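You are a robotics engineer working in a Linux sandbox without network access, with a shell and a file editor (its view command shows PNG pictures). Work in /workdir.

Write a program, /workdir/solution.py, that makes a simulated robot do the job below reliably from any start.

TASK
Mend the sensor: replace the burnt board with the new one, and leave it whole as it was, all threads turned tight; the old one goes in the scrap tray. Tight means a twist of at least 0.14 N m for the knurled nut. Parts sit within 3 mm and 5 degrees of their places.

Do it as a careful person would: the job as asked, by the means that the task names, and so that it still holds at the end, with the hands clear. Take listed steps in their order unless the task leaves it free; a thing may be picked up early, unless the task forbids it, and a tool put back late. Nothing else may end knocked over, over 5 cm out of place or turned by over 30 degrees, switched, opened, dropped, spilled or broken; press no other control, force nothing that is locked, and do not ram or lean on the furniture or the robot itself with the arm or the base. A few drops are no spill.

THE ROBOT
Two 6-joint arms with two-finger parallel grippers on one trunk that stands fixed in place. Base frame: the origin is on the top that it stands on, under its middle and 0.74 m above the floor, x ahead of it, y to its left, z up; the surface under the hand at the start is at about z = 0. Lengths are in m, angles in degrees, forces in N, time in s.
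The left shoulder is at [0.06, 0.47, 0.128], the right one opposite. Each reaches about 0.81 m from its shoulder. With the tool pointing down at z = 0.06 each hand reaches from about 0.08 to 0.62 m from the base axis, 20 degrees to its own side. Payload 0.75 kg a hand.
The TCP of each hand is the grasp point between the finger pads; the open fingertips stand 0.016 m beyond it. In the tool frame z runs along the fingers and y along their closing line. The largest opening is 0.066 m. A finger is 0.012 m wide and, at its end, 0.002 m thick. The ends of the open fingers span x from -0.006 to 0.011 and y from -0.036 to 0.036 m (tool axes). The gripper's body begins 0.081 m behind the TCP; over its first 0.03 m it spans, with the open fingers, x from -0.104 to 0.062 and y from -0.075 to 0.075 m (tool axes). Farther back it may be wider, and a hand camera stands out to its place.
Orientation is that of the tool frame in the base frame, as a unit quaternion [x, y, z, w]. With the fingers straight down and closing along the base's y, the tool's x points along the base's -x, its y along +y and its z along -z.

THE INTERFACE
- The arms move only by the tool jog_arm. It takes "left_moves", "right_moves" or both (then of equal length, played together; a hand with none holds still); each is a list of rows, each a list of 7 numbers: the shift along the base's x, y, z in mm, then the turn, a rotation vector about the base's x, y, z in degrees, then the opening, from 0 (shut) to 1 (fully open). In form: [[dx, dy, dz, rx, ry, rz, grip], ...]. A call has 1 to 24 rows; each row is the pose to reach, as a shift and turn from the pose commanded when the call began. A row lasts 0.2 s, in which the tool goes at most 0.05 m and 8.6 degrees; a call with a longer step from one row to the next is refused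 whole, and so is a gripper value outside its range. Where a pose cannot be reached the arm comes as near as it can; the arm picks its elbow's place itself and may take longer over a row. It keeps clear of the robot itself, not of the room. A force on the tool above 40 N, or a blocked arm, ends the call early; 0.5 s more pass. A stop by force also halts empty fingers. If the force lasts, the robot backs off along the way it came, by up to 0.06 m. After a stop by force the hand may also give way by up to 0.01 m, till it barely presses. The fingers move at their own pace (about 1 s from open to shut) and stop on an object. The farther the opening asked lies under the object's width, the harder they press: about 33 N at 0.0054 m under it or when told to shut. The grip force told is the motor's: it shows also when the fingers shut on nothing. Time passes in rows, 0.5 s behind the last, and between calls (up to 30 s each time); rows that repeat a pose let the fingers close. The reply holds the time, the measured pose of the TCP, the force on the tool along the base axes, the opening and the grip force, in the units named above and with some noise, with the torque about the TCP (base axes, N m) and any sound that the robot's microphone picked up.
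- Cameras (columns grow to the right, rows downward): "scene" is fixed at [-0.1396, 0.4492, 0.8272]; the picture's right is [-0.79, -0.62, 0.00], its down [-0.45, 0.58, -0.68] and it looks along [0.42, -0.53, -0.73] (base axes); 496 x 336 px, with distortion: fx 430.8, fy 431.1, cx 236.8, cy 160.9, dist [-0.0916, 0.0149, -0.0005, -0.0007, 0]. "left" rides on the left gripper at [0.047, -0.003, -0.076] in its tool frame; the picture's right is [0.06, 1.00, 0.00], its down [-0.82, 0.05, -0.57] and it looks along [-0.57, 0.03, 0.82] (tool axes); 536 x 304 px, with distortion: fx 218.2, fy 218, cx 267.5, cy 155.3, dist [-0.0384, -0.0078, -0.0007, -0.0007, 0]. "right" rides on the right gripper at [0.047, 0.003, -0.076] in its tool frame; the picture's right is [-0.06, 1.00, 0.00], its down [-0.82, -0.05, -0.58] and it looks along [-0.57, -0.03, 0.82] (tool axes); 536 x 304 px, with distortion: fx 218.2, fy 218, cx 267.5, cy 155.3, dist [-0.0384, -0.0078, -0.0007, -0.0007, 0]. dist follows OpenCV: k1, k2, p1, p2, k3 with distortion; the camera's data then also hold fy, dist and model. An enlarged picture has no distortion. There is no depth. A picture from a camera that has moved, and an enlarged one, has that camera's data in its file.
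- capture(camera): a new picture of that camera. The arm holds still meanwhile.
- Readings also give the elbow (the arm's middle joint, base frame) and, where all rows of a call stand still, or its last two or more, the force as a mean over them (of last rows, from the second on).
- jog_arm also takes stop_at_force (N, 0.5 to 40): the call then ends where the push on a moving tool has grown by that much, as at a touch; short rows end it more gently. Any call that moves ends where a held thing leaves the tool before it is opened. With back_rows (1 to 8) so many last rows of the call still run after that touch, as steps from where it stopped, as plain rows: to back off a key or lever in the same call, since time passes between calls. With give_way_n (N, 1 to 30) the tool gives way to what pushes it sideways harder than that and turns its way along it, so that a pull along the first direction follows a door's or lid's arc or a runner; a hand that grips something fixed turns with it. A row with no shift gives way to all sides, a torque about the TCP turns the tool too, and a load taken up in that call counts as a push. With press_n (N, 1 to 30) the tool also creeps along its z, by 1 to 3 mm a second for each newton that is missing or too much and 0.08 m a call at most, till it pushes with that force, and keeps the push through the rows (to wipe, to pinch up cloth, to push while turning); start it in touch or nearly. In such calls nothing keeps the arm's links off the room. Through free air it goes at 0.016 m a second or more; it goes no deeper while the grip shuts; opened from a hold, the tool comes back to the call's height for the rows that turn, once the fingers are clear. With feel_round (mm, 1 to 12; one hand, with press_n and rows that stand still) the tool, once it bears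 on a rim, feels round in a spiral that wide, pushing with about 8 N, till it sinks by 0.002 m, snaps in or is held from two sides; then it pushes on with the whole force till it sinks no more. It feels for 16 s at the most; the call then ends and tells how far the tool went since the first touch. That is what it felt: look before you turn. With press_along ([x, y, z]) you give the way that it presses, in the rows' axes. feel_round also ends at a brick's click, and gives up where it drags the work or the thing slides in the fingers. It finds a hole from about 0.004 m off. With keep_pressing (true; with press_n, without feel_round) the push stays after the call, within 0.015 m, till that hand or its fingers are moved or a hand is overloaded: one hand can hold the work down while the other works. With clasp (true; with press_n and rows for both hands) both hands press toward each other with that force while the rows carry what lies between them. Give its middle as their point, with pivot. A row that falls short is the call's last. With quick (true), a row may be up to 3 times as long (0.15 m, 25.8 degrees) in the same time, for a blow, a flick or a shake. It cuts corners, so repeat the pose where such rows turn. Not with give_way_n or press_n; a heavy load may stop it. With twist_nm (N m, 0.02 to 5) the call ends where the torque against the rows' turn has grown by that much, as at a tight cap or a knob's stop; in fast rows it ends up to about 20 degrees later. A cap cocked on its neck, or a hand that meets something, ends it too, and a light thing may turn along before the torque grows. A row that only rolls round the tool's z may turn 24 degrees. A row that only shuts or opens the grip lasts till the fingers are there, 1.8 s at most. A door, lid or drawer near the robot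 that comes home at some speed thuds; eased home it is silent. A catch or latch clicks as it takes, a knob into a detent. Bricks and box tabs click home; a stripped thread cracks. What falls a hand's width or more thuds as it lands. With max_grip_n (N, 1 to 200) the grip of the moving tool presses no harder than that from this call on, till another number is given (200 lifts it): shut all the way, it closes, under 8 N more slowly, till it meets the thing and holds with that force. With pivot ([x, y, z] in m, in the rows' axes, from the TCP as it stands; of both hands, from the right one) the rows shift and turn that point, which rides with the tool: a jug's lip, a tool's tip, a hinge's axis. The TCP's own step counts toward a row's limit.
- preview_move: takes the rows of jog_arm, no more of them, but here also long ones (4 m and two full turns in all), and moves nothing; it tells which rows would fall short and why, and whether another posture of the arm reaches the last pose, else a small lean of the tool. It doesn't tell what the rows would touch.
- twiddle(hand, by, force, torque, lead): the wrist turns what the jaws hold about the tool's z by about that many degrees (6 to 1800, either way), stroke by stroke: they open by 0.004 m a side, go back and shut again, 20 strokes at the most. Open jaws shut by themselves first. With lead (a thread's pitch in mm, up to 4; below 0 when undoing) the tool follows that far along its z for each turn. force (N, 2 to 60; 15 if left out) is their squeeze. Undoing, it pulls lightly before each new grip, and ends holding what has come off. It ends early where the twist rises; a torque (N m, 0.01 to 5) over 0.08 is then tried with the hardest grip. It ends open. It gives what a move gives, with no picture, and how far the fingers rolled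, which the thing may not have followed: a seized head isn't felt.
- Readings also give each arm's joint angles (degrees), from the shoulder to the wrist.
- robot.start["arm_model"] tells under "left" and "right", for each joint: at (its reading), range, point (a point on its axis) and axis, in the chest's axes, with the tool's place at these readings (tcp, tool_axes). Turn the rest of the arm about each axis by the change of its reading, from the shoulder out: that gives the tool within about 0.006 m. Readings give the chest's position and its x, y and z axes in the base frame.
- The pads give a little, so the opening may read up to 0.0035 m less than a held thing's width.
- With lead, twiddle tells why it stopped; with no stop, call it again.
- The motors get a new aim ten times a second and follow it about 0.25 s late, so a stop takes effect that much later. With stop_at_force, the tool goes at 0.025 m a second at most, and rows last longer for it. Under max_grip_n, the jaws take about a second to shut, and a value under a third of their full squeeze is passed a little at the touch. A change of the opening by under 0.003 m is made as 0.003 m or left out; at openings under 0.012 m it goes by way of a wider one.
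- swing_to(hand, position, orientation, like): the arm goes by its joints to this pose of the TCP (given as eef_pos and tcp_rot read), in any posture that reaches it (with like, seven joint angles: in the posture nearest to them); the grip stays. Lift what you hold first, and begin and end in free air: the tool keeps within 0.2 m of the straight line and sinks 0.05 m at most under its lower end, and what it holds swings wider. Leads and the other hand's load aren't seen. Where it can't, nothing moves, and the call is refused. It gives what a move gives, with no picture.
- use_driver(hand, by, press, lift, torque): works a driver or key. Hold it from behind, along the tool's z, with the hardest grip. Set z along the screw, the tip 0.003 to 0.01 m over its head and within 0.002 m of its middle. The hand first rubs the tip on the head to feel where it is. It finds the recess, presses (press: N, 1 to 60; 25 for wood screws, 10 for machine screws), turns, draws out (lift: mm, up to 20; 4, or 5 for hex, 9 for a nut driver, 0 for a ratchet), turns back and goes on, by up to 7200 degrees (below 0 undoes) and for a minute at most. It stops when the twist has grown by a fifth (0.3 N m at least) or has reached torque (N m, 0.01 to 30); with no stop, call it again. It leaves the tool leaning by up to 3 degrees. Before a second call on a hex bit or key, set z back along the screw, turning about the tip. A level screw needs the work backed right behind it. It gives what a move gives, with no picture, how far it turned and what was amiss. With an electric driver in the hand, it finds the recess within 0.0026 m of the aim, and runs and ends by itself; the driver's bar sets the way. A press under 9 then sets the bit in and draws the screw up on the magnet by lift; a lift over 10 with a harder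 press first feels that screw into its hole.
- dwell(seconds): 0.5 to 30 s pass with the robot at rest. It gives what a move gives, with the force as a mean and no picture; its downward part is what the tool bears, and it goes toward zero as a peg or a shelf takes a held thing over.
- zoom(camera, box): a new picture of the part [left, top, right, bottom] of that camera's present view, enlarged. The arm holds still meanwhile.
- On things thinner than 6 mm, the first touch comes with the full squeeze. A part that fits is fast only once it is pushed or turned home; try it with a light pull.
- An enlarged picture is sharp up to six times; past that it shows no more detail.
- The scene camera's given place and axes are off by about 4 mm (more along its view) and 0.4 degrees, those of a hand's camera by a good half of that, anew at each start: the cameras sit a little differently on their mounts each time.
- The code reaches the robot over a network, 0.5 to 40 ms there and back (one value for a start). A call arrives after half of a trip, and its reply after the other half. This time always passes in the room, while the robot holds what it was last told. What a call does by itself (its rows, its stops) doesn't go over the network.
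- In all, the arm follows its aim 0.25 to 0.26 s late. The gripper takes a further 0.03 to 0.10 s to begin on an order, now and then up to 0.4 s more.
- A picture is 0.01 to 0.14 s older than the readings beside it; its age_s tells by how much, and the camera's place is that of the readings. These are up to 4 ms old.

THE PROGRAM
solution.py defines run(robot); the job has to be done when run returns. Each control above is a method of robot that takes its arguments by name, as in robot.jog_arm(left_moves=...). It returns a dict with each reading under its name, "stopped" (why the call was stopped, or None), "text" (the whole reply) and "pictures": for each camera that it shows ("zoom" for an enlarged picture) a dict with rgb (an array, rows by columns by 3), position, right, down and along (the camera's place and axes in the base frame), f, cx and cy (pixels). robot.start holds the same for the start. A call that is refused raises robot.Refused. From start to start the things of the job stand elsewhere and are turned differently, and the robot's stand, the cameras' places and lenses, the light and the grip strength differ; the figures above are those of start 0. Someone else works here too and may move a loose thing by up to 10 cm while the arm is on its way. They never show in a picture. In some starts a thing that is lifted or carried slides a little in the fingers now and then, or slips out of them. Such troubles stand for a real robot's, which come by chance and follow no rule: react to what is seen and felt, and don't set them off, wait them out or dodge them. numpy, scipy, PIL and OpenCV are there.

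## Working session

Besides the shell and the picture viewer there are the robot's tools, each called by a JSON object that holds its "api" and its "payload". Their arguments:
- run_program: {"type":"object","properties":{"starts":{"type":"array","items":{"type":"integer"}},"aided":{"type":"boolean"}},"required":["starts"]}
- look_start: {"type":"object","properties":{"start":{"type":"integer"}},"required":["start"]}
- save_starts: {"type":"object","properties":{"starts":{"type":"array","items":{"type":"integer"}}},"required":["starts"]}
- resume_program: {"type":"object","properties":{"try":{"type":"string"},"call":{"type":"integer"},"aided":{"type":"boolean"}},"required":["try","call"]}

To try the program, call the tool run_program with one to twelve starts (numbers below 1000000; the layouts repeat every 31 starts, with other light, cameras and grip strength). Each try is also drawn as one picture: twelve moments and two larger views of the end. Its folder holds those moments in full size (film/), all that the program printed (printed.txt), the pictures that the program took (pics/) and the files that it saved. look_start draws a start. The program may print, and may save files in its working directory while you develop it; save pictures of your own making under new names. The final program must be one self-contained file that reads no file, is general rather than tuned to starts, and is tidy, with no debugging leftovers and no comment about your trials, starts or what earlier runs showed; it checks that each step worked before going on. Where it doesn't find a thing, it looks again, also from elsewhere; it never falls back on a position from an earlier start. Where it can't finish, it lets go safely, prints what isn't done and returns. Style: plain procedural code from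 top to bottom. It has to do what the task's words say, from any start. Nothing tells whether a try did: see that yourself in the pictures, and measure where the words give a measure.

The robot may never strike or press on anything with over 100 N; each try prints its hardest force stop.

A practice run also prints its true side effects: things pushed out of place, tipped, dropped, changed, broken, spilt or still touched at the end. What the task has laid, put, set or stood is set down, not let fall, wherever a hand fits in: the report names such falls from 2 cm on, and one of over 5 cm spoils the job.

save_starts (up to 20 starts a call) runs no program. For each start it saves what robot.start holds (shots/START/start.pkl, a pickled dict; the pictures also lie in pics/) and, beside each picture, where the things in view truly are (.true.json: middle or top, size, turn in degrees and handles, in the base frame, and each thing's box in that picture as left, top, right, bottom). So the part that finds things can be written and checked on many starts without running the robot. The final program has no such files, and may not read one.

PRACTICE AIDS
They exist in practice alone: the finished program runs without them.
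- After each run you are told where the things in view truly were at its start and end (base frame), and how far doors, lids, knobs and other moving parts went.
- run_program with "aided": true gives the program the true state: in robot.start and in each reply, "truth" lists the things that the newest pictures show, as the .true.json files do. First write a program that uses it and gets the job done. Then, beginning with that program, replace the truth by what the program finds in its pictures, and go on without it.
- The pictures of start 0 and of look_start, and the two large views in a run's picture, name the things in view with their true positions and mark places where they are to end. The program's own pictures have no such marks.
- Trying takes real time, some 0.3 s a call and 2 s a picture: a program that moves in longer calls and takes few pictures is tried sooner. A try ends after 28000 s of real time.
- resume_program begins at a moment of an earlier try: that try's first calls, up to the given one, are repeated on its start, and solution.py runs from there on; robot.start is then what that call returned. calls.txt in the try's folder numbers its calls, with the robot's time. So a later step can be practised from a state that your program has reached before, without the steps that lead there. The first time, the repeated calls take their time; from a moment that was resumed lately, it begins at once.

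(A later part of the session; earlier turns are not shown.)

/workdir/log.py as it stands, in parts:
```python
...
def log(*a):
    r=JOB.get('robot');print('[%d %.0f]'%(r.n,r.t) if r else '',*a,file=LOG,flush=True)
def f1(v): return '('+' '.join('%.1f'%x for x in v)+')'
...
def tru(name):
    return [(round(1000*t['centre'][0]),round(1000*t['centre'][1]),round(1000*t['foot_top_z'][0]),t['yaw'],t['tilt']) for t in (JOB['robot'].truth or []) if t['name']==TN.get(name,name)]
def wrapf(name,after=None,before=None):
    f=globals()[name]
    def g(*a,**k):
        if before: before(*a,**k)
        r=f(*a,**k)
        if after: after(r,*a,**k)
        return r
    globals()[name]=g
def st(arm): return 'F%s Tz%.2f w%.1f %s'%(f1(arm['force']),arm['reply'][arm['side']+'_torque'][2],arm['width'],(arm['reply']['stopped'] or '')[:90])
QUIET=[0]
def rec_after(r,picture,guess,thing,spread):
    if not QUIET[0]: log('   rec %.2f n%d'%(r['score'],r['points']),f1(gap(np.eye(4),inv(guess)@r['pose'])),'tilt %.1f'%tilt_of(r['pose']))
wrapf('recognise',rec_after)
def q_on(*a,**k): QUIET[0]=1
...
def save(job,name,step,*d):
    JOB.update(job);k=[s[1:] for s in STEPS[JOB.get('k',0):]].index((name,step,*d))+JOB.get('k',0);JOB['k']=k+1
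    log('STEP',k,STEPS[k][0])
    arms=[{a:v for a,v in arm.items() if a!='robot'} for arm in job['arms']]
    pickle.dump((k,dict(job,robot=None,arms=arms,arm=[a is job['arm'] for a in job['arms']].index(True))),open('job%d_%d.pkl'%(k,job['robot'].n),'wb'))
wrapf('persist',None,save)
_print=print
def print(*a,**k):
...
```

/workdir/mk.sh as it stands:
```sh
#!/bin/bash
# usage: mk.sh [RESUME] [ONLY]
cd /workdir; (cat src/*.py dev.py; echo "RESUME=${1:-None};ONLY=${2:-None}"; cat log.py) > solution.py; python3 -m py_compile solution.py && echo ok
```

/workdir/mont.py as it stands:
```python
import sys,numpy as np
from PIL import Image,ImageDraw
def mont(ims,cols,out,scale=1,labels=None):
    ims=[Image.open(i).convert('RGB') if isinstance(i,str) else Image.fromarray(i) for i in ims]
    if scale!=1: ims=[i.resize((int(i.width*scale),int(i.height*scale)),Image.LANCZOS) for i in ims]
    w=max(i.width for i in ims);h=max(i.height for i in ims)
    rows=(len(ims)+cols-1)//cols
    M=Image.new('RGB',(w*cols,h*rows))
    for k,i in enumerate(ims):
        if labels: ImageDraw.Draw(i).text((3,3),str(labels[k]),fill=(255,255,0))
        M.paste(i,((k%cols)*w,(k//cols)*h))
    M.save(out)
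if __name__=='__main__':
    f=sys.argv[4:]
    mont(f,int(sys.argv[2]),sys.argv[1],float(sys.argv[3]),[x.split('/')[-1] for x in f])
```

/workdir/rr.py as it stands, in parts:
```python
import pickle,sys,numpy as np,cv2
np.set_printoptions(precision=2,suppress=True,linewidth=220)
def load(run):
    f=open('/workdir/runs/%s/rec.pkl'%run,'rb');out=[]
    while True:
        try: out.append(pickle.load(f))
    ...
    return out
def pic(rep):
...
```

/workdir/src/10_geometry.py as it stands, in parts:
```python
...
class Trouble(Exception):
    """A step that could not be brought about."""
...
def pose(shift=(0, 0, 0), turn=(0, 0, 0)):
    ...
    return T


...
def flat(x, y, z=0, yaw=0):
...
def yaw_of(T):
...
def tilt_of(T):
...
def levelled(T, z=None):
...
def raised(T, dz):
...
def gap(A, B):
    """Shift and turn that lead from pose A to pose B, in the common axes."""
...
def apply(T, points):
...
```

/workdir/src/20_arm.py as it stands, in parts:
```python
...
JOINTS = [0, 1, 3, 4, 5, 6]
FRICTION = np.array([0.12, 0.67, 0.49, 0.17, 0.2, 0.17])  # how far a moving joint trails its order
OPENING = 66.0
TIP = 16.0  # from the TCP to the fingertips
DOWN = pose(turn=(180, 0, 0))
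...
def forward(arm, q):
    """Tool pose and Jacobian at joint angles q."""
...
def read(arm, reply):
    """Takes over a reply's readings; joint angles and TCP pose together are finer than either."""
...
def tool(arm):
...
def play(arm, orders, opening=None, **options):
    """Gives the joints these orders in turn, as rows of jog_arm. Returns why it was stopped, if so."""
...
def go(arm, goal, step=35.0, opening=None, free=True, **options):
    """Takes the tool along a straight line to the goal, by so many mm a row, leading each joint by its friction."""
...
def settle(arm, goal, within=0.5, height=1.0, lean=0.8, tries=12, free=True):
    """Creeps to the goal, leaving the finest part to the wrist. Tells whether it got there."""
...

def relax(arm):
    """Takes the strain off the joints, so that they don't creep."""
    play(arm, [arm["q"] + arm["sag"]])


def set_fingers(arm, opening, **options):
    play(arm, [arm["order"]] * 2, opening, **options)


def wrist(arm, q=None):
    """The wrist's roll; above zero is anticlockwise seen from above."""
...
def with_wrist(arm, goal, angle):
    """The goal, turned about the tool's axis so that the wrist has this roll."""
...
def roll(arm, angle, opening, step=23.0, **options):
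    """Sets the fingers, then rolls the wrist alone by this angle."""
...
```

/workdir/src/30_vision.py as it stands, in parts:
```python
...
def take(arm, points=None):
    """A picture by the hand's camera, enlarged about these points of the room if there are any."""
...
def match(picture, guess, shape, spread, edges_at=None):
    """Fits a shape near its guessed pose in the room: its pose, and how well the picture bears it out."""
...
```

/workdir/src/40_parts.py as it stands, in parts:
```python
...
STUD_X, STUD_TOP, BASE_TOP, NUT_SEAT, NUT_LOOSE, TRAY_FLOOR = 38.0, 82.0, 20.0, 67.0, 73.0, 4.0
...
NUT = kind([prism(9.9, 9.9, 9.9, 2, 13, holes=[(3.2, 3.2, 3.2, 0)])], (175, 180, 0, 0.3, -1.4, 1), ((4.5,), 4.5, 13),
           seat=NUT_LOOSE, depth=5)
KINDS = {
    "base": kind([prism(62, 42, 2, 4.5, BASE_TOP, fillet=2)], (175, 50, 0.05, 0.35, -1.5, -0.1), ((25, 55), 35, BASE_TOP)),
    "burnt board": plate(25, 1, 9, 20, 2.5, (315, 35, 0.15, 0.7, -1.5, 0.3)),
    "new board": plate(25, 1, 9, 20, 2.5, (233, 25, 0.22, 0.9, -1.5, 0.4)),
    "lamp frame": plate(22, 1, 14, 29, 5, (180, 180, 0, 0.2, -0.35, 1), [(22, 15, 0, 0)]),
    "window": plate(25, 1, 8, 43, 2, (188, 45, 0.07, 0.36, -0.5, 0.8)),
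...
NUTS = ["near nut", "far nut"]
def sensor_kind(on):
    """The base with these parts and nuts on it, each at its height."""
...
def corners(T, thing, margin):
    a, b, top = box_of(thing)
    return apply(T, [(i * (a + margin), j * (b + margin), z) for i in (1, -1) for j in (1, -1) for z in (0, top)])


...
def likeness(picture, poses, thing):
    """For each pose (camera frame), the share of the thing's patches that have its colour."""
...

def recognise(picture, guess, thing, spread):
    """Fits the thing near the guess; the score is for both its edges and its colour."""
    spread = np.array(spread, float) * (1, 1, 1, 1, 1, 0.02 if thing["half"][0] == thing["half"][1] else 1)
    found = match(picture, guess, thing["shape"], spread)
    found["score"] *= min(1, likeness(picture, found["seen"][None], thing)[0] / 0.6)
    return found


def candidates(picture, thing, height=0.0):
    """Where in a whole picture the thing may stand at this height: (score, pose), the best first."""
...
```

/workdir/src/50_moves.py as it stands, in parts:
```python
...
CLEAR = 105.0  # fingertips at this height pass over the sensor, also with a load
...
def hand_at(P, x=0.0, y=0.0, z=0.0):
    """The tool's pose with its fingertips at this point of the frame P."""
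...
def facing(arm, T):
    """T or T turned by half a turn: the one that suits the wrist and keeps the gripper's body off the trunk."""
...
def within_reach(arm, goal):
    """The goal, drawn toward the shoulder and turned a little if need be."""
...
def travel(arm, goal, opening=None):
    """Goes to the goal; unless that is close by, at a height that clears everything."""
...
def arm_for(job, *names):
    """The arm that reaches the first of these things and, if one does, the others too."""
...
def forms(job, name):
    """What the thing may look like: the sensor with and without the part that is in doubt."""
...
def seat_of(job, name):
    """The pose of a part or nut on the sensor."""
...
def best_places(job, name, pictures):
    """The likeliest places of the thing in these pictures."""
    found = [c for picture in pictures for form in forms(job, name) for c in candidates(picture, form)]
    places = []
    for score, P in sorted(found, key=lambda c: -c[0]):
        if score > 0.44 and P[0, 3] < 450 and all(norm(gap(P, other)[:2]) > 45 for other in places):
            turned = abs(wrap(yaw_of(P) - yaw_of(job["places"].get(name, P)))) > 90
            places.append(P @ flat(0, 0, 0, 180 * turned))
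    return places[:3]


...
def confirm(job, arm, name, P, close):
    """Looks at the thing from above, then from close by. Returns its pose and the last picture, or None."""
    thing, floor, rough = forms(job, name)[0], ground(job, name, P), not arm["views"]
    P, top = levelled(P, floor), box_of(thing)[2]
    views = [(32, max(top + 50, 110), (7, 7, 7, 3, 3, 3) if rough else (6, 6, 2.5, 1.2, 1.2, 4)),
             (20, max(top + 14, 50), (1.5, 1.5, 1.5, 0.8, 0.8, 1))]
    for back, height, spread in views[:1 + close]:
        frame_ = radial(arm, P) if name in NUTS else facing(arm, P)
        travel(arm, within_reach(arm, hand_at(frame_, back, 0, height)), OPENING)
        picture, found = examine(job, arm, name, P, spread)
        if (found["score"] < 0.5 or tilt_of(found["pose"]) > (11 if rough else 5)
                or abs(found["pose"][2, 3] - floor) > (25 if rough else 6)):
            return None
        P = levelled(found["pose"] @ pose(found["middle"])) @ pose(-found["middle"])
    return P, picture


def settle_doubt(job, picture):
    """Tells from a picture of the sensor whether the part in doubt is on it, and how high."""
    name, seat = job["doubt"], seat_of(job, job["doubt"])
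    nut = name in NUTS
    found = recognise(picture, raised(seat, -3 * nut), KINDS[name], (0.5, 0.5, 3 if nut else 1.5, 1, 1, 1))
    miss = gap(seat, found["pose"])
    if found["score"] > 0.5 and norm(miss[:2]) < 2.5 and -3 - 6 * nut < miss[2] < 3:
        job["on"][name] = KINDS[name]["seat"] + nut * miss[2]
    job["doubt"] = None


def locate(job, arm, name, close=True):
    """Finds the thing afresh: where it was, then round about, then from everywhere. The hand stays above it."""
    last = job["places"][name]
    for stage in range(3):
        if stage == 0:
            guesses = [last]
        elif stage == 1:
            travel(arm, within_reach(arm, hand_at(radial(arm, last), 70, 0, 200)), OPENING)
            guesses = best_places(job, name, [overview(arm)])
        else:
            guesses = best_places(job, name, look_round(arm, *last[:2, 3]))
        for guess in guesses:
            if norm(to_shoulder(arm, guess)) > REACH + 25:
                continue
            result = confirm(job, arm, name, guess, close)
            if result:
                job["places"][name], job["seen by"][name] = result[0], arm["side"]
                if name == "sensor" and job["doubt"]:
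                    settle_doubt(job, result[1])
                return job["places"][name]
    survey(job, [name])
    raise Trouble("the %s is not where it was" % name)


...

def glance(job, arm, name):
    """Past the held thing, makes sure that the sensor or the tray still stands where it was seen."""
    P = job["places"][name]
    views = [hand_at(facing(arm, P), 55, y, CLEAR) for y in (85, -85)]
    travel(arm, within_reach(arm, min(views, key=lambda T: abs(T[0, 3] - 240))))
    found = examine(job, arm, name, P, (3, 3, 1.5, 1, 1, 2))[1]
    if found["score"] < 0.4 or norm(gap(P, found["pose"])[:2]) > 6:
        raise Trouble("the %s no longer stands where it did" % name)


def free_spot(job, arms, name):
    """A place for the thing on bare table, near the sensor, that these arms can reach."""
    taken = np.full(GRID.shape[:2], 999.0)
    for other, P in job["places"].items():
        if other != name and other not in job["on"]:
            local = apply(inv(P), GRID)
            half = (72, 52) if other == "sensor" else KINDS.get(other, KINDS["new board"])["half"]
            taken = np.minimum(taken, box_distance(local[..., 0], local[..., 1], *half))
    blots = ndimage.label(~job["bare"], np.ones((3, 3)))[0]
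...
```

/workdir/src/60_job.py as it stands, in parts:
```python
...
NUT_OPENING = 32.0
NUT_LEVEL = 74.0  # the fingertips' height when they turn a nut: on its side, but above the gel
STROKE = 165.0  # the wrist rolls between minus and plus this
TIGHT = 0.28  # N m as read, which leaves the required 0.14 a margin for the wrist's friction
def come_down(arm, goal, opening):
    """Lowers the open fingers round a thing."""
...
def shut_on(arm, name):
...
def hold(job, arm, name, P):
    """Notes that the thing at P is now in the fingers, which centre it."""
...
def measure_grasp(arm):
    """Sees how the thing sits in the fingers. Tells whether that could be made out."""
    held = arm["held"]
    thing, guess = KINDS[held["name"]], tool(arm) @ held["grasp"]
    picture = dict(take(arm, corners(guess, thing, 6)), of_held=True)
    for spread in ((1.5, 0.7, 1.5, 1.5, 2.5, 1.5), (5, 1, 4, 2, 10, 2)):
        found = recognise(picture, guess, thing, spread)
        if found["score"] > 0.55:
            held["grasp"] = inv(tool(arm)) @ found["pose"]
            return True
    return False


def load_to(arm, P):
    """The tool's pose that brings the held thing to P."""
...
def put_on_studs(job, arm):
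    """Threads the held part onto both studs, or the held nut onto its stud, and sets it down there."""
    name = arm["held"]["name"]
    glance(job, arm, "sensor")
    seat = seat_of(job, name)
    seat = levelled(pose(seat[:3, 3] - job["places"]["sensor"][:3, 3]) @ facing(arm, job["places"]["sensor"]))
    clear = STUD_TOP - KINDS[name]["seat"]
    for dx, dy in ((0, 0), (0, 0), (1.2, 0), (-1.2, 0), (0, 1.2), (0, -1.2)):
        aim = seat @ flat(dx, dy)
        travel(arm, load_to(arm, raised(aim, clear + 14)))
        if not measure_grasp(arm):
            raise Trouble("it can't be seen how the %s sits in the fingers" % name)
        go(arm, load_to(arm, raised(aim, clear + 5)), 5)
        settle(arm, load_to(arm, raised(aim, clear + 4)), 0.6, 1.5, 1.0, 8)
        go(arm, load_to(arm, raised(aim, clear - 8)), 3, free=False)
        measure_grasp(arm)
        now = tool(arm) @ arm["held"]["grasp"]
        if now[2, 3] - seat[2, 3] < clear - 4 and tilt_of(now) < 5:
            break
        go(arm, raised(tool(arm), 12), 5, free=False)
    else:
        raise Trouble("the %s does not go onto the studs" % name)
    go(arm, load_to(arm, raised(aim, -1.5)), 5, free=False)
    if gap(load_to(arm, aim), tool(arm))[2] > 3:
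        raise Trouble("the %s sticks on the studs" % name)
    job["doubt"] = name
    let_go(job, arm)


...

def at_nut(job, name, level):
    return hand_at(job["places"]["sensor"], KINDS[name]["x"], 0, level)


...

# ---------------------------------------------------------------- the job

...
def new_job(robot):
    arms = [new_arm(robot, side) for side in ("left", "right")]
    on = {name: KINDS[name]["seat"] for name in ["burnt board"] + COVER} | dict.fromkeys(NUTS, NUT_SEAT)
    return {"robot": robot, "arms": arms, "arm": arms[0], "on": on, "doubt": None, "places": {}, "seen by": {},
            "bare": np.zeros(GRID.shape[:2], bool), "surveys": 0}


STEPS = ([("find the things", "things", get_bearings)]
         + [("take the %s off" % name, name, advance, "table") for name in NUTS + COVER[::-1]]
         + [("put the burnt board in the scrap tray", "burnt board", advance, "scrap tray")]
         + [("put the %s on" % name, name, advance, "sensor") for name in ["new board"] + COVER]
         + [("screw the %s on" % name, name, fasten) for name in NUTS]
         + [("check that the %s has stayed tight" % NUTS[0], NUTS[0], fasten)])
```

{"api": "run_program", "payload": {"starts": [13,4], "aided": true}}

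```text
start 13: the program ran to its end; ended at 334 s after 318 calls; force stops 0; side effects: none; picture: runs/020_start13/film.png
truly, at the start (base frame, m): sensor base middle [0.288, -0.07, 0.041], turned -45.0 degrees; board middle [0.248, 0.208, 0.008], turned -85.0 degrees; lamp frame middle [0.288, -0.07, 0.036], turned -45.0 degrees; acrylic window middle [0.288, -0.07, 0.047], turned -45.0 degrees; gel carrier middle [0.288, -0.07, 0.06], turned -45.0 degrees; sensor bezel middle [0.288, -0.07, 0.063], turned -45.0 degrees; knurled nut middle [0.261, -0.043, 0.073], turned -45.0 degrees; knurled nut middle [0.315, -0.097, 0.073], turned -45.0 degrees; burnt board middle [0.288, -0.07, 0.028], turned -45.0 degrees; scrap top [0.279, -0.331, 0.004], turned -78.0 degrees; touch sensor leaflet middle [0.505, -0.049, 0.133], turned -82.0 degrees; scrap tray middle [0.279, -0.331, 0.013], turned -78.0 degrees; backdrop cloth middle [0.274, 0.408, 0.02], its own corners [[0.173, 0.483, 0.005], [0.219, 0.387, 0.001], [0.324, 0.317, 0.001], [0.314, 0.528, 0.001]], 28% lying open
truly, at the end (base frame, m): sensor base middle [0.288, -0.07, 0.041], turned -45.0 degrees; board middle [0.248, 0.208, 0.008], turned -85.0 degrees; lamp frame middle [0.288, -0.07, 0.036], turned -45.0 degrees; acrylic window middle [0.288, -0.07, 0.047], turned -45.0 degrees; gel carrier middle [0.288, -0.07, 0.06], turned -45.0 degrees; sensor bezel middle [0.288, -0.07, 0.063], turned -45.0 degrees; knurled nut middle [0.261, -0.043, 0.073], turned -45.0 degrees; knurled nut middle [0.315, -0.097, 0.073], turned -45.0 degrees; burnt board middle [0.288, -0.07, 0.028], turned -45.0 degrees; scrap top [0.279, -0.331, 0.004], turned -78.0 degrees; backdrop cloth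 middle [0.274, 0.408, 0.02], its own corners [[0.173, 0.483, 0.005], [0.219, 0.387, 0.001], [0.324, 0.317, 0.001], [0.314, 0.528, 0.001]], 28% lying open; scrap tray middle [0.279, -0.331, 0.013], turned -78.0 degrees; touch sensor leaflet middle [0.505, -0.049, 0.133], turned -82.0 degrees

start 4: the program ran to its end; ended at 331 s after 327 calls; force stops 0; side effects: none; picture: runs/020_start4/film.png
truly, at the start (base frame, m): sensor base middle [0.154, 0.017, 0.041], turned -131.0 degrees; board middle [0.32, 0.257, 0.008], turned -103.0 degrees; lamp frame middle [0.154, 0.017, 0.036], turned -131.0 degrees; acrylic window middle [0.154, 0.017, 0.047], turned -131.0 degrees; gel carrier middle [0.154, 0.017, 0.06], turned -131.0 degrees; sensor bezel middle [0.154, 0.017, 0.063], turned -131.0 degrees; knurled nut middle [0.179, 0.046, 0.073], turned -131.0 degrees; knurled nut middle [0.129, -0.012, 0.073], turned -131.0 degrees; burnt board middle [0.154, 0.017, 0.028], turned -131.0 degrees; scrap top [0.333, -0.24, 0.004], turned -101.0 degrees; touch sensor leaflet middle [0.541, 0.124, 0.133], turned -104.0 degrees; scrap tray middle [0.333, -0.24, 0.013], turned -101.0 degrees
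truly, at the end (base frame, m): sensor base middle [0.154, 0.017, 0.041], turned -131.0 degrees; board middle [0.32, 0.257, 0.008], turned -103.0 degrees; lamp frame middle [0.154, 0.017, 0.036], turned -131.0 degrees; acrylic window middle [0.154, 0.017, 0.047], turned -131.0 degrees; gel carrier middle [0.154, 0.017, 0.06], turned -131.0 degrees; sensor bezel middle [0.154, 0.017, 0.063], turned -131.0 degrees; knurled nut middle [0.179, 0.046, 0.073], turned -131.0 degrees; knurled nut middle [0.129, -0.012, 0.073], turned -131.0 degrees; burnt board middle [0.154, 0.017, 0.028], turned -131.0 degrees; scrap top [0.333, -0.24, 0.004], turned -101.0 degrees; touch sensor leaflet middle [0.541, 0.124, 0.133], turned -104.0 degrees; backdrop cloth middle [0.324, 0.508, 0.02], its own corners [[0.223, 0.583, 0.005], [0.269, 0.487, 0.001], [0.374, 0.417, 0.001], [0.364, 0.628, 0.001]], 28% lying open; scrap tray middle [0.333, -0.24, 0.013], turned -101.0 degrees
```

```bash
cd /workdir; python3 v11.py 020; grep RES runs/020_start13/log.txt | cut -c1-150 | head -24
```

```text
0 32 ok 0.62 tries 4.5 first 3.8 worst 2.8 hold 0.00 0.00 relax 0.43 1.26
1 32 ok 0.50 tries 4.6 first 8.1 worst 3.4 hold 0.00 0.00 relax 0.56 1.83
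2 32 ok 0.44 tries 4.6 first 8.1 worst 3.2 hold 0.00 0.00 relax 0.41 1.15
[9 16] RES ('right', 0, [8.8, 3.6, 1.3, 1.8, 0.5], [0, 0, 0], [0.11, 0.04, -0.08], [-0.2, -1.02, 0.14, 0.11, -0.86, -0.19])
[17 25] RES ('right', 1, [4.6, 4.0, 1.6, 2.0, 1.2, 1.9, 0.9], [0, 0, 0], [0.39, 0.4, 0.7], [-0.17, -1.02, -0.01, 0.12, -0.77, -0.25])
[23 31] RES ('right', 2, [2.9, 1.6, 1.7, 1.1, 0.7], [0, 0, 0], [-0.33, -0.57, 0.34], [-0.17, -1.01, -0.29, 0.13, -0.62, -0.29])
[26 36] RES ('right', 0, [1.8, 0.8], [0, 0, 0], [0.86, -0.54, 0.47], [-0.17, -1.01, -0.29, 0.13, -0.63, -0.13])
[34 44] RES ('right', 1, [4.6, 4.2, 4.0, 3.2, 1.0, 1.1, 1.1], [0, 0, 0], [0.09, 0.47, 0.37], [-0.17, -0.92, -0.03, 0.13, -0.93, -0.11])
[37 48] RES ('right', 2, [1.2, 0.6], [0, 0, 0], [0.29, 0.2, 0.18], [-0.17, -0.92, -0.03, 0.13, -0.92, -0.11])
[45 56] RES ('right', 0, [3.9, 2.3, 1.4, 2.3, 1.9, 1.1, 1.1], [0, 0, 0], [0.09, 0.36, 0.04], [-0.17, -0.92, -0.03, 0.08, -0.94, -0.18])
[48 60] RES ('right', 1, [2.2, 0.9], [0, 0, 0], [0.21, 0.52, 0.47], [-0.17, -0.92, -0.03, 0.08, -0.95, -0.18])
[56 68] RES ('right', 2, [10.1, 2.2, 1.7, 1.7, 2.1, 1.7, 1.4], [0, 0, 0], [0.02, -0.05, 0.1], [-0.17, -0.92, -0.02, 0.07, -0.79, -0.18])
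[64 76] RES ('right', 0, [5.6, 2.3, 3.5, 2.1, 1.2, 1.0, 1.5], [0, 0, 0], [0.17, 0.16, 0.02], [-0.21, -0.92, 0.01, 0.06, -0.75, -0.24])
[67 80] RES ('right', 1, [6.6, 0.7], [0, 0, 0], [0.52, -0.31, 0.18], [-0.18, -0.92, 0.01, -0.05, -0.75, -0.06])
[70 85] RES ('right', 2, [3.9, 1.0], [0, 0, 0], [0.11, 0.19, 0.22], [-0.18, -0.92, 0.01, 0.02, -0.73, -0.12])
[75 90] RES ('right', 0, [8.0, 1.6, 1.8, 0.8], [0, 0, 0], [0.17, 0.1, 0.29], [-0.21, -0.92, -0.05, 0.14, -0.68, -0.19])
[80 96] RES ('right', 1, [2.0, 1.9, 1.3, 1.0], [0, 0, 0], [0.18, 0.08, 0.1], [-0.21, -0.91, -0.05, 0.14, -0.78, -0.08])
[83 101] RES ('right', 2, [1.6, 0.7], [0, 0, 0], [0.01, -0.0, 0.28], [-0.21, -0.91, -0.05, 0.07, -0.78, -0.14])
[91 109] RES ('right', 0, [2.0, 1.7, 1.1, 1.8, 1.5, 1.4, 2.8], [0, 0, 0], [-0.0, 0.09, 0.28], [-0.21, -0.91, -0.05, 0.1, -0.84, -0.14])
[94 113] RES ('right', 1, [3.6, 0.8], [0, 0, 0], [0.49, 0.6, 1.09], [-0.21, -0.91, -0.05, 0.12, -0.85, -0.26])
[99 119] RES ('right', 2, [4.3, 3.0, 1.7, 0.4], [0, 0, 0], [0.0, -0.18, 0.21], [-0.21, -0.93, -0.05, 0.06, -0.7, -0.29])
[103 124] RES ('right', 0, [5.3, 1.0, 0.8], [0, 0, 0], [1.09, -0.63, 0.7], [-0.24, -0.93, 0.21, 0.04, -0.85, -0.18])
[107 129] RES ('right', 1, [3.0, 1.2, 0.9], [0, 0, 0], [0.04, -0.02, 0.09], [-0.24, -0.93, 0.11, 0.11, -0.85, -0.29])
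[112 135] RES ('right', 2, [5.1, 2.0, 1.6, 0.6], [0, 0, 0], [0.41, 0.1, -0.1], [-0.24, -0.87, 0.11, 0.23, -0.77, -0.33])
[119 142] RES ('right', 0, [3.7, 1.4, 1.2, 1.8, 1.2, 0.9], [0, 0, 0], [0.18, 0.18, 0.12], [-0.17, -0.87, 0.11, 0.14, -0.84, -0.1])
[125 148] RES ('right', 1, [3.3, 1.4, 1.1, 1.0, 0.9], [0, 0, 0], [0.2, 0.21, 0.15], [-0.11, -0.93, 0.11, 0.09, -0.76, -0.12])
[128 152] RES ('right', 2, [2.6, 1.0], [0, 0, 0], [-0.09, -0.37, 0.96], [-0.17, -0.93, 0.11, 0.09, -0.76, -0.18])
```

```bash
cd /workdir; ls src runs | tail -20; for s in 26 20 23; do grep -n -B12 -e "not down and tight" -e "did not get the bezel" -e "met something" -e "not to be seen" runs/016_start$s/log.txt | cut -c1-190; echo; done
```

```text
016_start26
016_start4
016_start8
017_start13
018_start13
018_start16
019_start13
019_start16
019_start4
020_start13
020_start4

src:
10_geometry.py
20_arm.py
30_vision.py
40_parts.py
50_moves.py
60_job.py
90_run.py
369-[559 709]   roll -4 wr-71 sl1.8 (159.6 -128.6 90.1) F(0.1 -1.8 2.8) Tz0.17 w17.3 
370-[560 710]   roll -4 wr-75 sl1.8 (159.6 -128.5 90.1) F(-0.4 -5.7 1.5) Tz0.18 w17.3 
371-[561 711]   roll -4 wr-79 sl2.3 (159.6 -128.5 90.0) F(0.9 -2.5 3.4) Tz0.23 w17.3 
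372-[562 712]   roll -4 wr-83 sl2.2 (159.6 -128.4 90.1) F(-1.3 -5.4 -2.0) Tz0.21 w17.3 
373-[563 713]   roll -4 wr-87 sl2.1 (159.7 -128.4 90.1) F(0.2 -2.8 -1.0) Tz0.27 w17.3 
374-[564 714]   roll -4 wr-91 sl2.6 (159.7 -128.2 90.1) F(-0.7 -3.5 0.2) Tz0.36 w17.3 
375-[569 720]    rec 0.77 n678 (2.0 -2.7 -0.3 -0.9 -0.6 0.7) tilt 1.1
376-[569 720]    rec 0.75 n703 (2.0 -2.7 -0.4 -1.0 -0.6 0.7) tilt 1.1
377-[571 721]    rec 0.79 n671 (-0.5 -1.2 0.3 -0.8 0.1 0.2) tilt 0.8
378-[571 721]    rec 0.75 n706 (-0.5 -1.2 0.3 -0.8 0.1 0.2) tilt 0.8
379-[571 721]    rec 0.42 n91 (-0.1 -0.5 -2.5 0.1 -0.1 0.0) tilt 0.2
380-[571 721]  located right sensor (130.5 -152.0 -0.0 39.5) [(122, -157, 0, -141.0, 0)] {} 5
381:[571 721] PRINT Trying again: the near nut is not down and tight

181-[284 397]    rec 0.00 n678 (-0.7 0.3 -1.3 0.4 0.6 0.3) tilt 0.7
182-[286 398]    rec 0.82 n548 (-0.1 -0.8 0.2 -0.2 0.1 -0.1) tilt 0.2
183-[286 398]    rec 0.00 n673 (-0.3 -0.0 -2.7 0.6 0.9 0.2) tilt 1.1
184-[286 398]    rec 0.00 n418 (0.7 0.2 -6.3 1.1 -1.1 -2.0) tilt 1.5
185-[286 398]  located left sensor (345.5 94.0 0.6 103.2) [(344, 93, 0, -76.0, 0)] {} 4
186-[288 402]   go z110 (1.3 2.2 5.8 -0.8 -0.5 -0.3) F(3.8 -4.9 0.3) Tz-0.01 w66.0 
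187-[289 402]    rec 0.90 n425 (0.7 0.7 -1.1 0.0 0.2 0.0) tilt 0.2
188-[291 403]    rec 0.54 n417 (-4.8 2.7 0.3 -0.1 -0.3 0.1) tilt 0.3
189-[291 403]  located left bezel (199.4 244.9 -0.8 122.7) [(202, 232, 0, -56.0, 0)]  4
190-[293 405]   settle True (-0.1 -0.0 2.0 0.5 -0.1 -0.2)
191-[294 407]   go z1 (-0.1 1.9 -0.6 0.3 0.2 0.2) F(-0.6 -0.1 9.2) Tz0.04 w66.0 
192-[299 410]   settle True (0.1 1.0 -0.4 0.0 0.1 0.2)
193:[301 413] PRINT Trying again: the fingers did not get the bezel

1-[0 0] STEP 0 find the things
2-[5 12]  mount True
3-[14 23]   go z255 (5.1 0.7 3.6 0.3 -0.5 0.2) F(-2.2 -4.3 -4.2) Tz-0.02 w65.9 
4-[16 24]  mount True
5-[23 29]    cand [('0.31', '(353.1 50.6)')]
6-[23 29]    cand [('0.38', '(303.0 462.6)')]
7-[23 29]    cand [('0.83', '(322.5 233.7)'), ('0.37', '(402.4 435.5)'), ('0.35', '(317.5 463.1)'), ('0.31', '(353.3 444.9)')]
8-[23 29]    cand [('0.81', '(321.5 231.8)'), ('0.38', '(313.0 461.8)'), ('0.36', '(289.7 480.1)'), ('0.35', '(347.9 462.9)')]
9-[23 29]    cand [('0.80', '(320.0 -284.3)')]
10-[23 29]    cand [('0.70', '(322.7 -286.3)')]
11:[23 29] PRINT Trying again: the sensor is not to be seen
--
241-[372 486]   go z21 (1.1 -1.1 -1.0 -0.0 0.1 -0.1) F(1.0 -0.9 -5.8) Tz-0.04 w17.6 
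242-[375 490]    rec 0.54 n176 (-0.5 -1.1 0.2 -0.7 0.4 0.3) tilt 0.8
243-[377 491]    rec 0.35 n61 (-1.4 -0.1 -1.0 -0.0 1.3 0.0) tilt 1.2
244-[377 491]    rec 0.36 n62 (-1.6 -0.1 -1.4 -0.2 1.6 0.0) tilt 1.5
245-[377 491]   grasp False (1.3 -0.0 -20.3 0.1 -0.7 0.3) [(178, 120, 0, -139.0, 0), (366, 93, 92, -166.0, 0)] [(359, 52, 0, -98.0, 0)]
246-[377 491] PRINT Trying again: it can't be seen how the near nut sits in the fingers
247-[379 493]   go z105 (1.1 -1.3 0.9 -0.1 -0.1 0.0) F(0.0 1.0 -4.3) Tz0.04 w17.6 
248-[379 493]  spot near nut (180.0 120.0 108.9)
249-[382 496]    rec 0.42 n61 (-1.4 -0.2 -1.0 -0.1 2.0 0.0) tilt 2.1
250-[382 496]    rec 0.40 n63 (-2.0 -0.0 -1.7 0.7 3.0 -0.0) tilt 3.1
251-[382 496]   grasp False (1.3 -0.0 -20.3 0.1 -0.7 0.3) [(178, 120, 0, -139.0, 0), (179, 120, 38, -139.0, 0)] [(359, 52, 0, -98.0, 0)]
252-[384 500]   go z3 (1.9 -3.5 11.9 -1.2 -0.5 -0.5) F(-2.1 7.5 27.7) Tz-0.05 w17.6 
253:[384 500] PRINT Trying again: the near nut met something where it was to be set down
```

```bash
cd /workdir; grep -e located -e spot -e PRINT -e STEP runs/016_start23/log.txt | cut -c1-170 | sed -n '1,32p'; grep -n -B3 -A3 "grasp" runs/016_start20/log.txt | sed -n '20,50p' | cut -c1-170; python3 - <<'E'
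import rr
from mont import mont
R=rr.load('016_start20');ims=[rr.pic(R[n][2])['rgb'] for n in (289,291)]
R=rr.load('016_start26');ims+=[rr.pic(R[n][2])['rgb'] for n in (571,)]
R=rr.load('016_start23');ims+=[rr.pic(R[n][2])['rgb'] for n in (377,)]
mont(ims,2,'m.png',1)
E
```

```text
[0 0] STEP 0 find the things
[23 29] PRINT Trying again: the sensor is not to be seen
[48 81]  located right scrap tray (327.4 -283.9 -1.2 101.2) [(331, -285, 0, -78.0, 0)]  7
[64 104]  located left sensor (357.8 53.6 -0.9 79.8) [(359, 52, 0, -98.0, 0)] {'near nut': 67.0, 'far nut': 67.0} 7
[76 117]  spot relay (230.0 30.0 111.1)
[76 117] STEP 1 take the near nut off
[80 123]  located left sensor (360.8 52.2 0.7 81.9) [(359, 52, 0, -98.0, 0)] {'near nut': 67.0, 'far nut': 67.0} 7
[81 123]  spot near nut (270.0 110.0 120.2)
[141 225]  located left near nut (268.3 111.0 0.3 120.4) [(267, 110, 0, -129.0, 0), (354, 15, 67, -98.0, 0)]  6
[141 225] STEP 2 take the far nut off
[145 229]  located left sensor (360.6 52.5 0.3 82.3) [(359, 52, 0, -98.0, 0)] {'far nut': 67.0} 6
[146 229]  spot far nut (250.0 170.0 122.3)
[195 321]  located left far nut (249.9 170.0 1.0 122.4) [(267, 110, 0, -129.0, 0), (248, 169, 0, -126.0, 0)]  5
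[195 321] STEP 3 take the bezel off
[199 325]  located left sensor (360.8 52.5 0.7 81.8) [(359, 52, 0, -98.0, 0)] {} 5
[200 325]  spot bezel (180.0 150.0 110.5)
[218 344]  located left bezel (178.5 148.8 0.0 111.4) [(177, 148, 0, -68.0, 0)]  4
[218 344] STEP 4 put the bezel on
[222 347]  located left bezel (178.5 148.6 0.1 111.5) [(177, 148, 0, -68.0, 0)]  4
[276 394]  located left sensor (360.0 52.6 0.2 81.8) [(359, 52, 0, -98.0, 0)] {} 5
[276 394] STEP 5 screw the near nut on
[280 398]  located left near nut (267.9 111.4 1.9 120.4) [(267, 110, 0, -129.0, 0), (248, 169, 0, -126.0, 0)]  5
[291 409] PRINT Trying again: it can't be seen how the near nut sits in the fingers
[293 411]  spot near nut (180.0 120.0 108.9)
[306 426]  located left sensor (359.9 53.0 0.8 81.7) [(359, 52, 0, -98.0, 0)] {} 5
[318 436]  located left near nut (179.0 118.4 0.9 -180.0) [(177, 118, 0, -138.0, 0), (248, 169, 0, -126.0, 0)]  5
[333 449] PRINT Trying again: it can't be seen how the near nut sits in the fingers
[335 451]  spot near nut (180.0 120.0 108.9)
[348 465]  located left sensor (359.9 53.2 0.7 81.7) [(359, 52, 0, -98.0, 0)] {} 5
[365 479]  located left near nut (249.6 169.8 1.2 -180.0) [(178, 120, 0, -139.0, 0), (248, 169, 0, -126.0, 0)]  5
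[377 491] PRINT Trying again: it can't be seen how the near nut sits in the fingers
[379 493]  spot near nut (180.0 120.0 108.9)
115:[189 300]   grasp True (-1.6 -0.0 -16.8 0.1 -0.2 -0.1) [(197, 252, 41, -57.0, 1)] [(344, 93, 0, -76.0, 0)]
116-[191 303]   go z-1 (0.3 -0.5 1.4 -0.1 0.0 -0.3) F(-1.5 0.5 14.3) Tz0.08 w49.1 
117-[196 308]    rec 0.90 n424 (-0.0 1.0 -0.9 0.0 0.1 0.0) tilt 0.1
118-[196 308]  located left bezel (199.5 248.9 -0.9 122.2) [(198, 248, 0, -58.0, 0)]  4
--
130-[213 324]   go z106 (0.3 -2.3 2.2 0.0 0.0 -0.0) F(0.2 -0.2 -4.3) Tz0.05 w49.1 
131-[213 324]  spot bezel (200.0 250.0 122.5)
132-[216 326]    rec 0.90 n392 (0.2 0.0 0.5 -0.2 0.1 -0.2) tilt 0.5
133:[216 326]   grasp True (-2.5 0.0 -16.7 -0.1 -0.5 -0.5) [(196, 252, 39, -57.0, 0)] [(344, 93, 0, -76.0, 0)]
134-[218 330]   go z-1 (0.7 -0.3 1.5 -0.1 -0.0 0.1) F(-0.3 0.7 9.2) Tz0.07 w49.1 
135-[223 336]   go z132 (-0.5 0.0 -8.3 0.7 0.6 0.5) F(-5.4 6.4 -2.1) Tz-0.02 w66.0 
136-[224 336]    rec 0.80 n551 (-0.1 0.1 0.3 -0.4 0.4 0.1) tilt 0.6
--
153-[241 352]   go z106 (-0.3 -1.3 -0.0 -0.4 -0.0 0.1) F(1.3 -1.6 -5.5) Tz-0.02 w49.1 
154-[241 352]  spot bezel (200.0 250.0 122.5)
155-[244 355]    rec 0.90 n393 (-0.2 -0.1 0.5 -0.1 0.1 0.2) tilt 0.8
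156:[244 355]   grasp True (-5.1 -0.1 -18.3 -0.3 0.5 -0.0) [(196, 252, 38, -57.0, 1)] [(344, 93, 0, -76.0, 0)]
157-[246 358]   go z1 (-1.3 -0.7 1.5 -0.0 0.1 -0.2) F(-0.1 -0.4 9.0) Tz0.00 w49.1 
158-[251 365]   go z132 (-1.5 -2.4 -5.5 0.3 0.4 -0.1) F(-6.1 6.8 -1.4) Tz0.04 w66.0 
159-[252 365]    rec 0.80 n551 (-0.5 -0.1 0.3 -0.5 0.3 0.0) tilt 0.6
--
175-[273 385]   go z106 (-0.4 -1.0 0.5 0.2 0.1 0.1) F(0.6 -0.8 -4.6) Tz0.02 w49.1 
176-[273 385]  spot bezel (200.0 250.0 122.5)
177-[276 387]    rec 0.90 n392 (-0.2 0.0 0.9 -0.1 0.0 0.1) tilt 0.2
178:[276 387]   grasp True (-2.0 0.0 -16.7 -0.0 -0.3 -0.3) [(196, 251, 40, -57.0, 0)] [(344, 93, 0, -76.0, 0)]
179-[278 390]   go z-1 (0.2 0.2 1.4 -0.1 0.1 0.1) F(-1.2 0.5 15.0) Tz0.03 w49.1 
180-[284 397]    rec 0.81 n550 (-0.3 -0.1 0.4 -0.4 0.2 0.1) tilt 0.4
181-[284 397]    rec 0.00 n678 (-0.7 0.3 -1.3 0.4 0.6 0.3) tilt 0.7
--
214-[330 442]   go z107 (-0.0 -0.4 0.3 0.3 0.1 -0.1) F(0.3 -2.5 -4.6) Tz-0.01 w49.1 
215-[330 442]  spot bezel (200.0 250.0 122.5)
```

View /workdir/m.png

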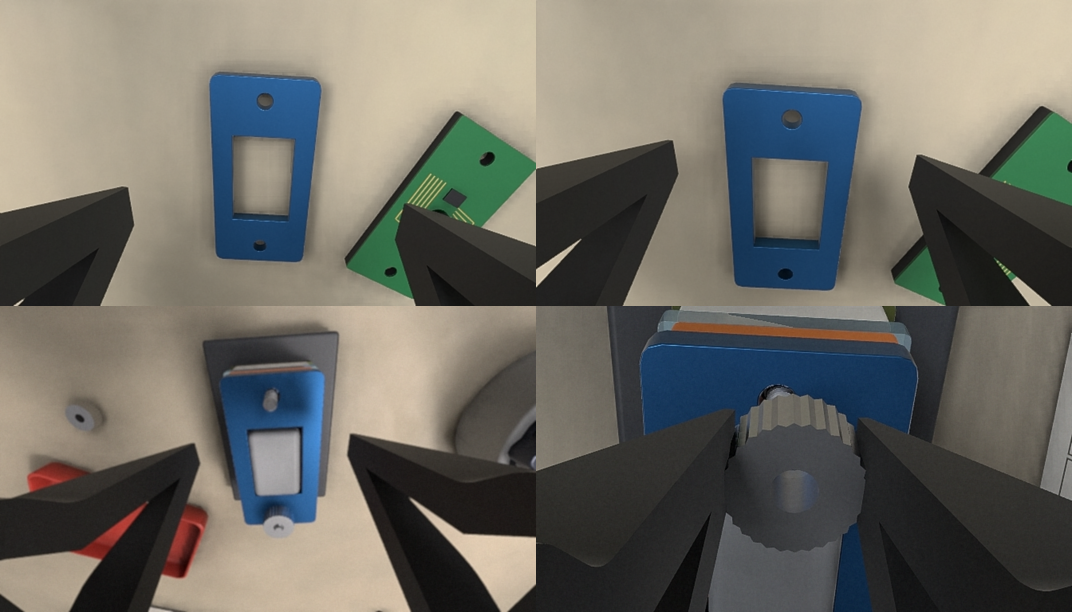

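```bash
cd /workdir; mkdir -p old; cp -r src old/src_016; python3 - <<'E'
import re
def sub(f,a,b):
    s=open(f).read();assert s.count(a)==1,(f,a,s.count(a));open(f,'w').write(s.replace(a,b))
A,V,P,M,J=['src/%s.py'%n for n in('20_arm','30_vision','40_parts','50_moves','60_job')]
sub(A,"[0.12, 0.67, 0.49, 0.17, 0.2, 0.17]","[0.11, 0.65, 0.41, 0.16, 0.18, 0.17]")
sub(A,'''def relax(arm):
    """Takes the strain off the joints, so that they don't creep."""
    play(arm, [arm["q"] + arm["sag"]])
''','''def relax(arm):
    """Takes the strain off the joints, so that they don't creep."""
    play(arm, [arm["q"] + arm["sag"]])


def bear_down(arm, force):
    """Has shoulder and elbow press the tool down with about this force beyond their friction."""
    lever = -forward(arm, arm["q"])[1][2] * (0, 1, 1, 0, 0, 0)
    play(arm, [arm["q"] + arm["sag"] + np.sign(lever) * FRICTION + YIELD * force * lever])
''')
sub(A,"OPENING = 66.0\n","YIELD = 0.0126  # degrees by which shoulder and elbow give, for each newton and each mm a degree of lever\nOPENING = 66.0\n")
sub(P,'''           seat=NUT_LOOSE, depth=5)''','''           seat=NUT_LOOSE, depth=5, crisp=0.75)''')
sub(P,'''    return apply(T, [(i * (a + margin), j * (b + margin), z) for i in (1, -1) for j in (1, -1) for z in (0, top)])''',
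'''    a, b = max(a + margin, 38), max(b + margin, 38)
    return apply(T, [(i * a, j * b, z) for i in (1, -1) for j in (1, -1) for z in (0, top)])''')
sub(P,'''def recognise(picture, guess, thing, spread):
    """Fits the thing near the guess; the score is for both its edges and its colour."""
    spread = np.array(spread, float) * (1, 1, 1, 1, 1, 0.02 if thing["half"][0] == thing["half"][1] else 1)
    found = match(picture, guess, thing["shape"], spread)
    found["score"] *= min(1, likeness(picture, found["seen"][None], thing)[0] / 0.6)
    return found
''','''def fit(picture, guess, thing, spread):
    """Fits the thing's edges near the guess. A knurled rim is never crisp, and the score allows for that."""
    spread = np.array(spread, float) * (1, 1, 1, 1, 1, 0.02 if thing["half"][0] == thing["half"][1] else 1)
    found = match(picture, guess, thing["shape"], spread)
    found["score"] /= thing.get("crisp", 1)
    return found


def recognise(picture, guess, thing, spread):
    """Like fit, but the score is also for the thing's colour."""
    found = fit(picture, guess, thing, spread)
    found["score"] *= min(1, likeness(picture, found["seen"][None], thing)[0] / 0.6)
    return found


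def stood(found, point=None):
    """The pose that was found, made level about this point of the thing."""
    point = pose(found["middle"] if point is None else point)
    return levelled(found["pose"] @ point) @ inv(point)
''')
sub(M,'''    for back, height, spread in views[:1 + close]:''','''    least = 0.5
    for back, height, spread in views[:1 + close]:''')
sub(M,'''        if (found["score"] < 0.5 or tilt_of''','''        if (found["score"] < least or tilt_of''')
sub(M,'''        P = levelled(found["pose"] @ pose(found["middle"])) @ pose(-found["middle"])
    return P, picture
''','''        P, least = stood(found), max(least, 0.75 * min(found["score"], 0.9))
    return P, picture


def view_stud(job, arm, name):
    """A picture from close above a nut's stud, and the sensor as it shows there."""
    picture = take(arm, corners(seat_of(job, name), NUT, 0))
    return picture, fit(picture, job["places"]["sensor"], sensor_kind(job["on"]), (2.5, 2.5, 2, 0.8, 0.8, 2))


def watch_nut(job, arm, name):
    """From close above, notes anew where the sensor stands and how high the nut is. Tells whether the nut is seen."""
    picture, found = view_stud(job, arm, name)
    if found["score"] < 0.55 or tilt_of(found["pose"]) > 4:
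        raise Trouble("the sensor no longer stands where it did")
    stud = found["pose"] @ flat(KINDS[name]["x"], 0)
    job["places"]["sensor"] = stood(found, (KINDS[name]["x"], 0, STUD_TOP))
    nut = fit(picture, stud @ flat(0, 0, job["on"].get(name, NUT_SEAT + 3)), NUT, (0.15, 0.15, 2.5, 0.1, 0.1, 1))
    height = (inv(stud) @ nut["pose"])[2, 3]
    seen = nut["score"] > 0.5 and NUT_SEAT - 2 < height < NUT_LOOSE + 4
    if seen:
        job["on"][name] = height
    return seen
''')
s=open(M).read();i=s.index('def settle_doubt');j=s.index('def locate')
s=s[:i]+'''def settle_doubt(job, arm, picture):
    """Makes out whether the part in doubt is on the sensor: a plate from this picture, a nut from closer by."""
    name, seat = job["doubt"], seat_of(job, job["doubt"])
    if name in NUTS:
        travel(arm, hand_at(levelled(pose(seat[:3, 3]) @ flat(0, 0, 0, yaw_of(tool(arm))), 0), z=96))
        watch_nut(job, arm, name)
    else:
        found = recognise(picture, seat, KINDS[name], (0.5, 0.5, 1.5, 1, 1, 1))
        if found["score"] > 0.5 and norm(gap(seat, found["pose"])[:3]) < 3.5:
            job["on"][name] = KINDS[name]["seat"]
    job["doubt"] = None


'''+s[j:]
open(M,'w').write(s)
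sub(M,"settle_doubt(job, result[1])","settle_doubt(job, arm, result[1])")
sub(M,'''    found = [c for picture in pictures for form in forms(job, name) for c in candidates(picture, form)]
    places = []
    for score, P in sorted(found, key=lambda c: -c[0]):
        if score > 0.44 and P[0, 3] < 450 and all(norm(gap(P, other)[:2]) > 45 for other in places):
''','''    found = [c for picture in pictures for form in forms(job, name) for c in candidates(picture, form)]
    twins = [P for other, P in job["places"].items() if {name, other} == set(NUTS) and other not in job["on"]]
    places = []
    for score, P in sorted(found, key=lambda c: -c[0]):
        if (score > 0.44 and P[0, 3] < 450 and all(norm(gap(P, other)[:2]) > 45 for other in places)
                and all(norm(gap(P, twin)[:2]) > 15 for twin in twins)):
''')
s=open(M).read();i=s.index('def glance');j=s.index('def free_spot')
s=s[:i]+'''def glance(job, arm, name):
    """Past the held thing, from one side or the other, makes sure that the sensor or tray stands where it was seen."""
    P, thing = job["places"][name], forms(job, name)[0]
    views = [hand_at(facing(arm, P), 20, y, CLEAR + 10) for y in (100, -100)]
    for view in sorted(views, key=lambda T: abs(T[0, 3] - 240)):
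        if 110 < view[0, 3] < 390:
            travel(arm, within_reach(arm, view))
            found = fit(take(arm, corners(P, thing, 10)), P, thing, (2, 2, 1.5, 0.8, 0.8, 1.5))
            if found["score"] > 0.52 and norm(gap(P, stood(found))[:2]) < (4.5 if name == "sensor" else 12):
                return
    raise Trouble("the %s no longer stands where it did" % name)


'''+s[j:]
open(M,'w').write(s)
sub(J,'''        found = recognise(picture, guess, thing, spread)
        if found["score"] > 0.55:''','''        found = fit(picture, guess, thing, spread)
        if found["score"] > (0.45 if held["name"] in NUTS else 0.6):''')
sub(J,'''    go(arm, load_to(arm, raised(aim, -1.5)), 5, free=False)
    if gap(load_to(arm, aim), tool(arm))[2] > 3:
        raise Trouble("the %s sticks on the studs" % name)
''','''    go(arm, load_to(arm, raised(aim, -5)), 5, free=False)
    if abs(gap(load_to(arm, aim), tool(arm))[2]) > 3:
        raise Trouble("the %s does not come to rest on its seat" % name)
''')
sub(J,"NUT_LEVEL = 74.0","NUT_LEVEL = 74.5")
s=open(J).read();i=s.index('def at_nut');j=s.index('# ---------------------------------------------------------------- the job')
s=s[:i]+'''def at_nut(job, arm, name, angle):
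    """The tool's pose for turning the nut, with the wrist at this roll."""
    level = NUT_LEVEL + np.clip(job["on"][name] - NUT_SEAT, 0, NUT_LOOSE - NUT_SEAT) / 2
    return with_wrist(arm, hand_at(job["places"]["sensor"], KINDS[name]["x"], 0, level), angle)


def grip_nut(job, arm, name, angle):
    """With open fingers rolls the wrist to this angle, then centres on the nut as it is seen and grips it."""
    goal = at_nut(job, arm, name, angle)
    afar = norm(gap(tool(arm), goal)[:3]) > 9
    if afar:
        travel(arm, with_wrist(arm, raised(goal, 22), wrist(arm)), NUT_OPENING)
    roll(arm, angle - wrist(arm), NUT_OPENING)
    if afar:
        watch_nut(job, arm, name)
        come_down(arm, at_nut(job, arm, name, angle), NUT_OPENING)
    for allowed in (1.1, 1.1, 1.6, 2.5):
        watch_nut(job, arm, name)
        goal = at_nut(job, arm, name, angle)
        settle(arm, goal, 0.8, 1.3, 1.3, 8)
        shut_on(arm, name)
        if norm(gap(tool(arm), goal)[:2]) < allowed:
            return
        relax(arm)
        set_fingers(arm, NUT_OPENING)
    raise Trouble("the fingers do not come to the middle of the %s" % name)


def pull_off(job, arm, name):
    """Pulls lightly on the gripped nut. If it rises and the sensor stays, takes it off; else gives way again."""
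    before, stud = tool(arm), seat_of(job, name)
    go(arm, raised(before, 9), 4, free=False)
    if tool(arm)[2, 3] - before[2, 3] > 5:
        found = view_stud(job, arm, name)[1]
        risen = (found["pose"] @ flat(KINDS[name]["x"], 0, job["on"][name]))[2, 3] - stud[2, 3]
        if found["score"] > 0.5 and risen < 2.5:
            height = job["places"]["sensor"][2, 3] + NUT_LOOSE - before[2, 3]
            hold(job, arm, name, tool(arm) @ DOWN @ flat(0, 0, height))
            go(arm, raised(before, 22), 5, free=False)
            return True
    go(arm, before, 4, free=False)
    relax(arm)
    return False


def unscrew(job, arm, name):
    """Turns the nut back, stroke by stroke, till it comes off its stud."""
    for _ in range(14):
        grip_nut(job, arm, name, -STROKE)
        bear_down(arm, 1)
        if roll(arm, 2 * STROKE, 0):
            raise Trouble("the hand was stopped in turning the %s" % name)
        relax(arm)
        job["on"][name] += STROKE / 180
        if job["on"][name] > NUT_LOOSE and pull_off(job, arm, name):
            return
    raise Trouble("the %s does not come off" % name)


def twist(arm):
    return abs(arm["reply"][arm["side"] + "_torque"][2])


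def tighten(job, name):
    """Turns the nut down till the wrist reads the twist TIGHT, and sees that it then sits on the bezel."""
    arm = arm_for(job, "sensor")
    if job["seen by"].get("sensor") != arm["side"]:
        locate(job, arm, "sensor")
    tight = False
    for _ in range(14):
        grip_nut(job, arm, name, STROKE)
        left = job["on"][name] - NUT_SEAT
        bear_down(arm, 5)
        if name in job["tightened"] or roll(arm, -2 * STROKE, 0, 23 if left > 2 else 12, twist_nm=0.1):
            bear_down(arm, 5)
            for _ in range(12):
                tight = tight or wrist(arm) > -STROKE - 2 and not roll(arm, -4, 0) and twist(arm) >= TIGHT
        job["tightened"].discard(name)
        relax(arm)
        job["on"][name] = max(job["on"][name] - STROKE / 180, NUT_SEAT)
        if tight:
            break
    set_fingers(arm, NUT_OPENING)
    go(arm, raised(tool(arm), 14), 7)
    if not (tight and watch_nut(job, arm, name) and job["on"][name] < NUT_SEAT + 1.5):
        raise Trouble("the %s is not down and tight" % name)
    job["tightened"].add(name)
    return True


'''+s[j:]
s=s.replace('''"surveys": 0}''','''"surveys": 0, "tightened": set()}''')
open(J,'w').write(s)
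L='log.py'
sub(L,"wrapf('recognise',rec_after)","""wrapf('fit',rec_after)
wrapf('recognise',lambda r,*a:log('     colour -> %.2f'%r['score']) if not QUIET[0] and r['score']<0.62 else None)
wrapf('watch_nut',lambda r,job,arm,name:log(' watch',name,r,'%.1f'%job['on'].get(name,0),f1([*job['places']['sensor'][:3,3],yaw_of(job['places']['sensor'])]),tru('sensor'),[t[2] for t in tru(name)]))
wrapf('glance',lambda r,job,arm,name:log(' glanced',name))
wrapf('pull_off',lambda r,job,arm,name:log(' pulled',r))""")
sub(L,"    log('STEP',k,STEPS[k][0])\n","""    log('STEP',k,STEPS[k][0])
    if PROBE and STEPS[k][0]=='take the bezel off':
        for n in NUTS:
            job['doubt']=n;log('PROBE');locate(job,job['arm'],'sensor');job['on'].pop(n,None)
""")
sub(L,"QUIET=[0]","QUIET=[0];PROBE=True")
E
./mk.sh None None
```

```text
ok
```

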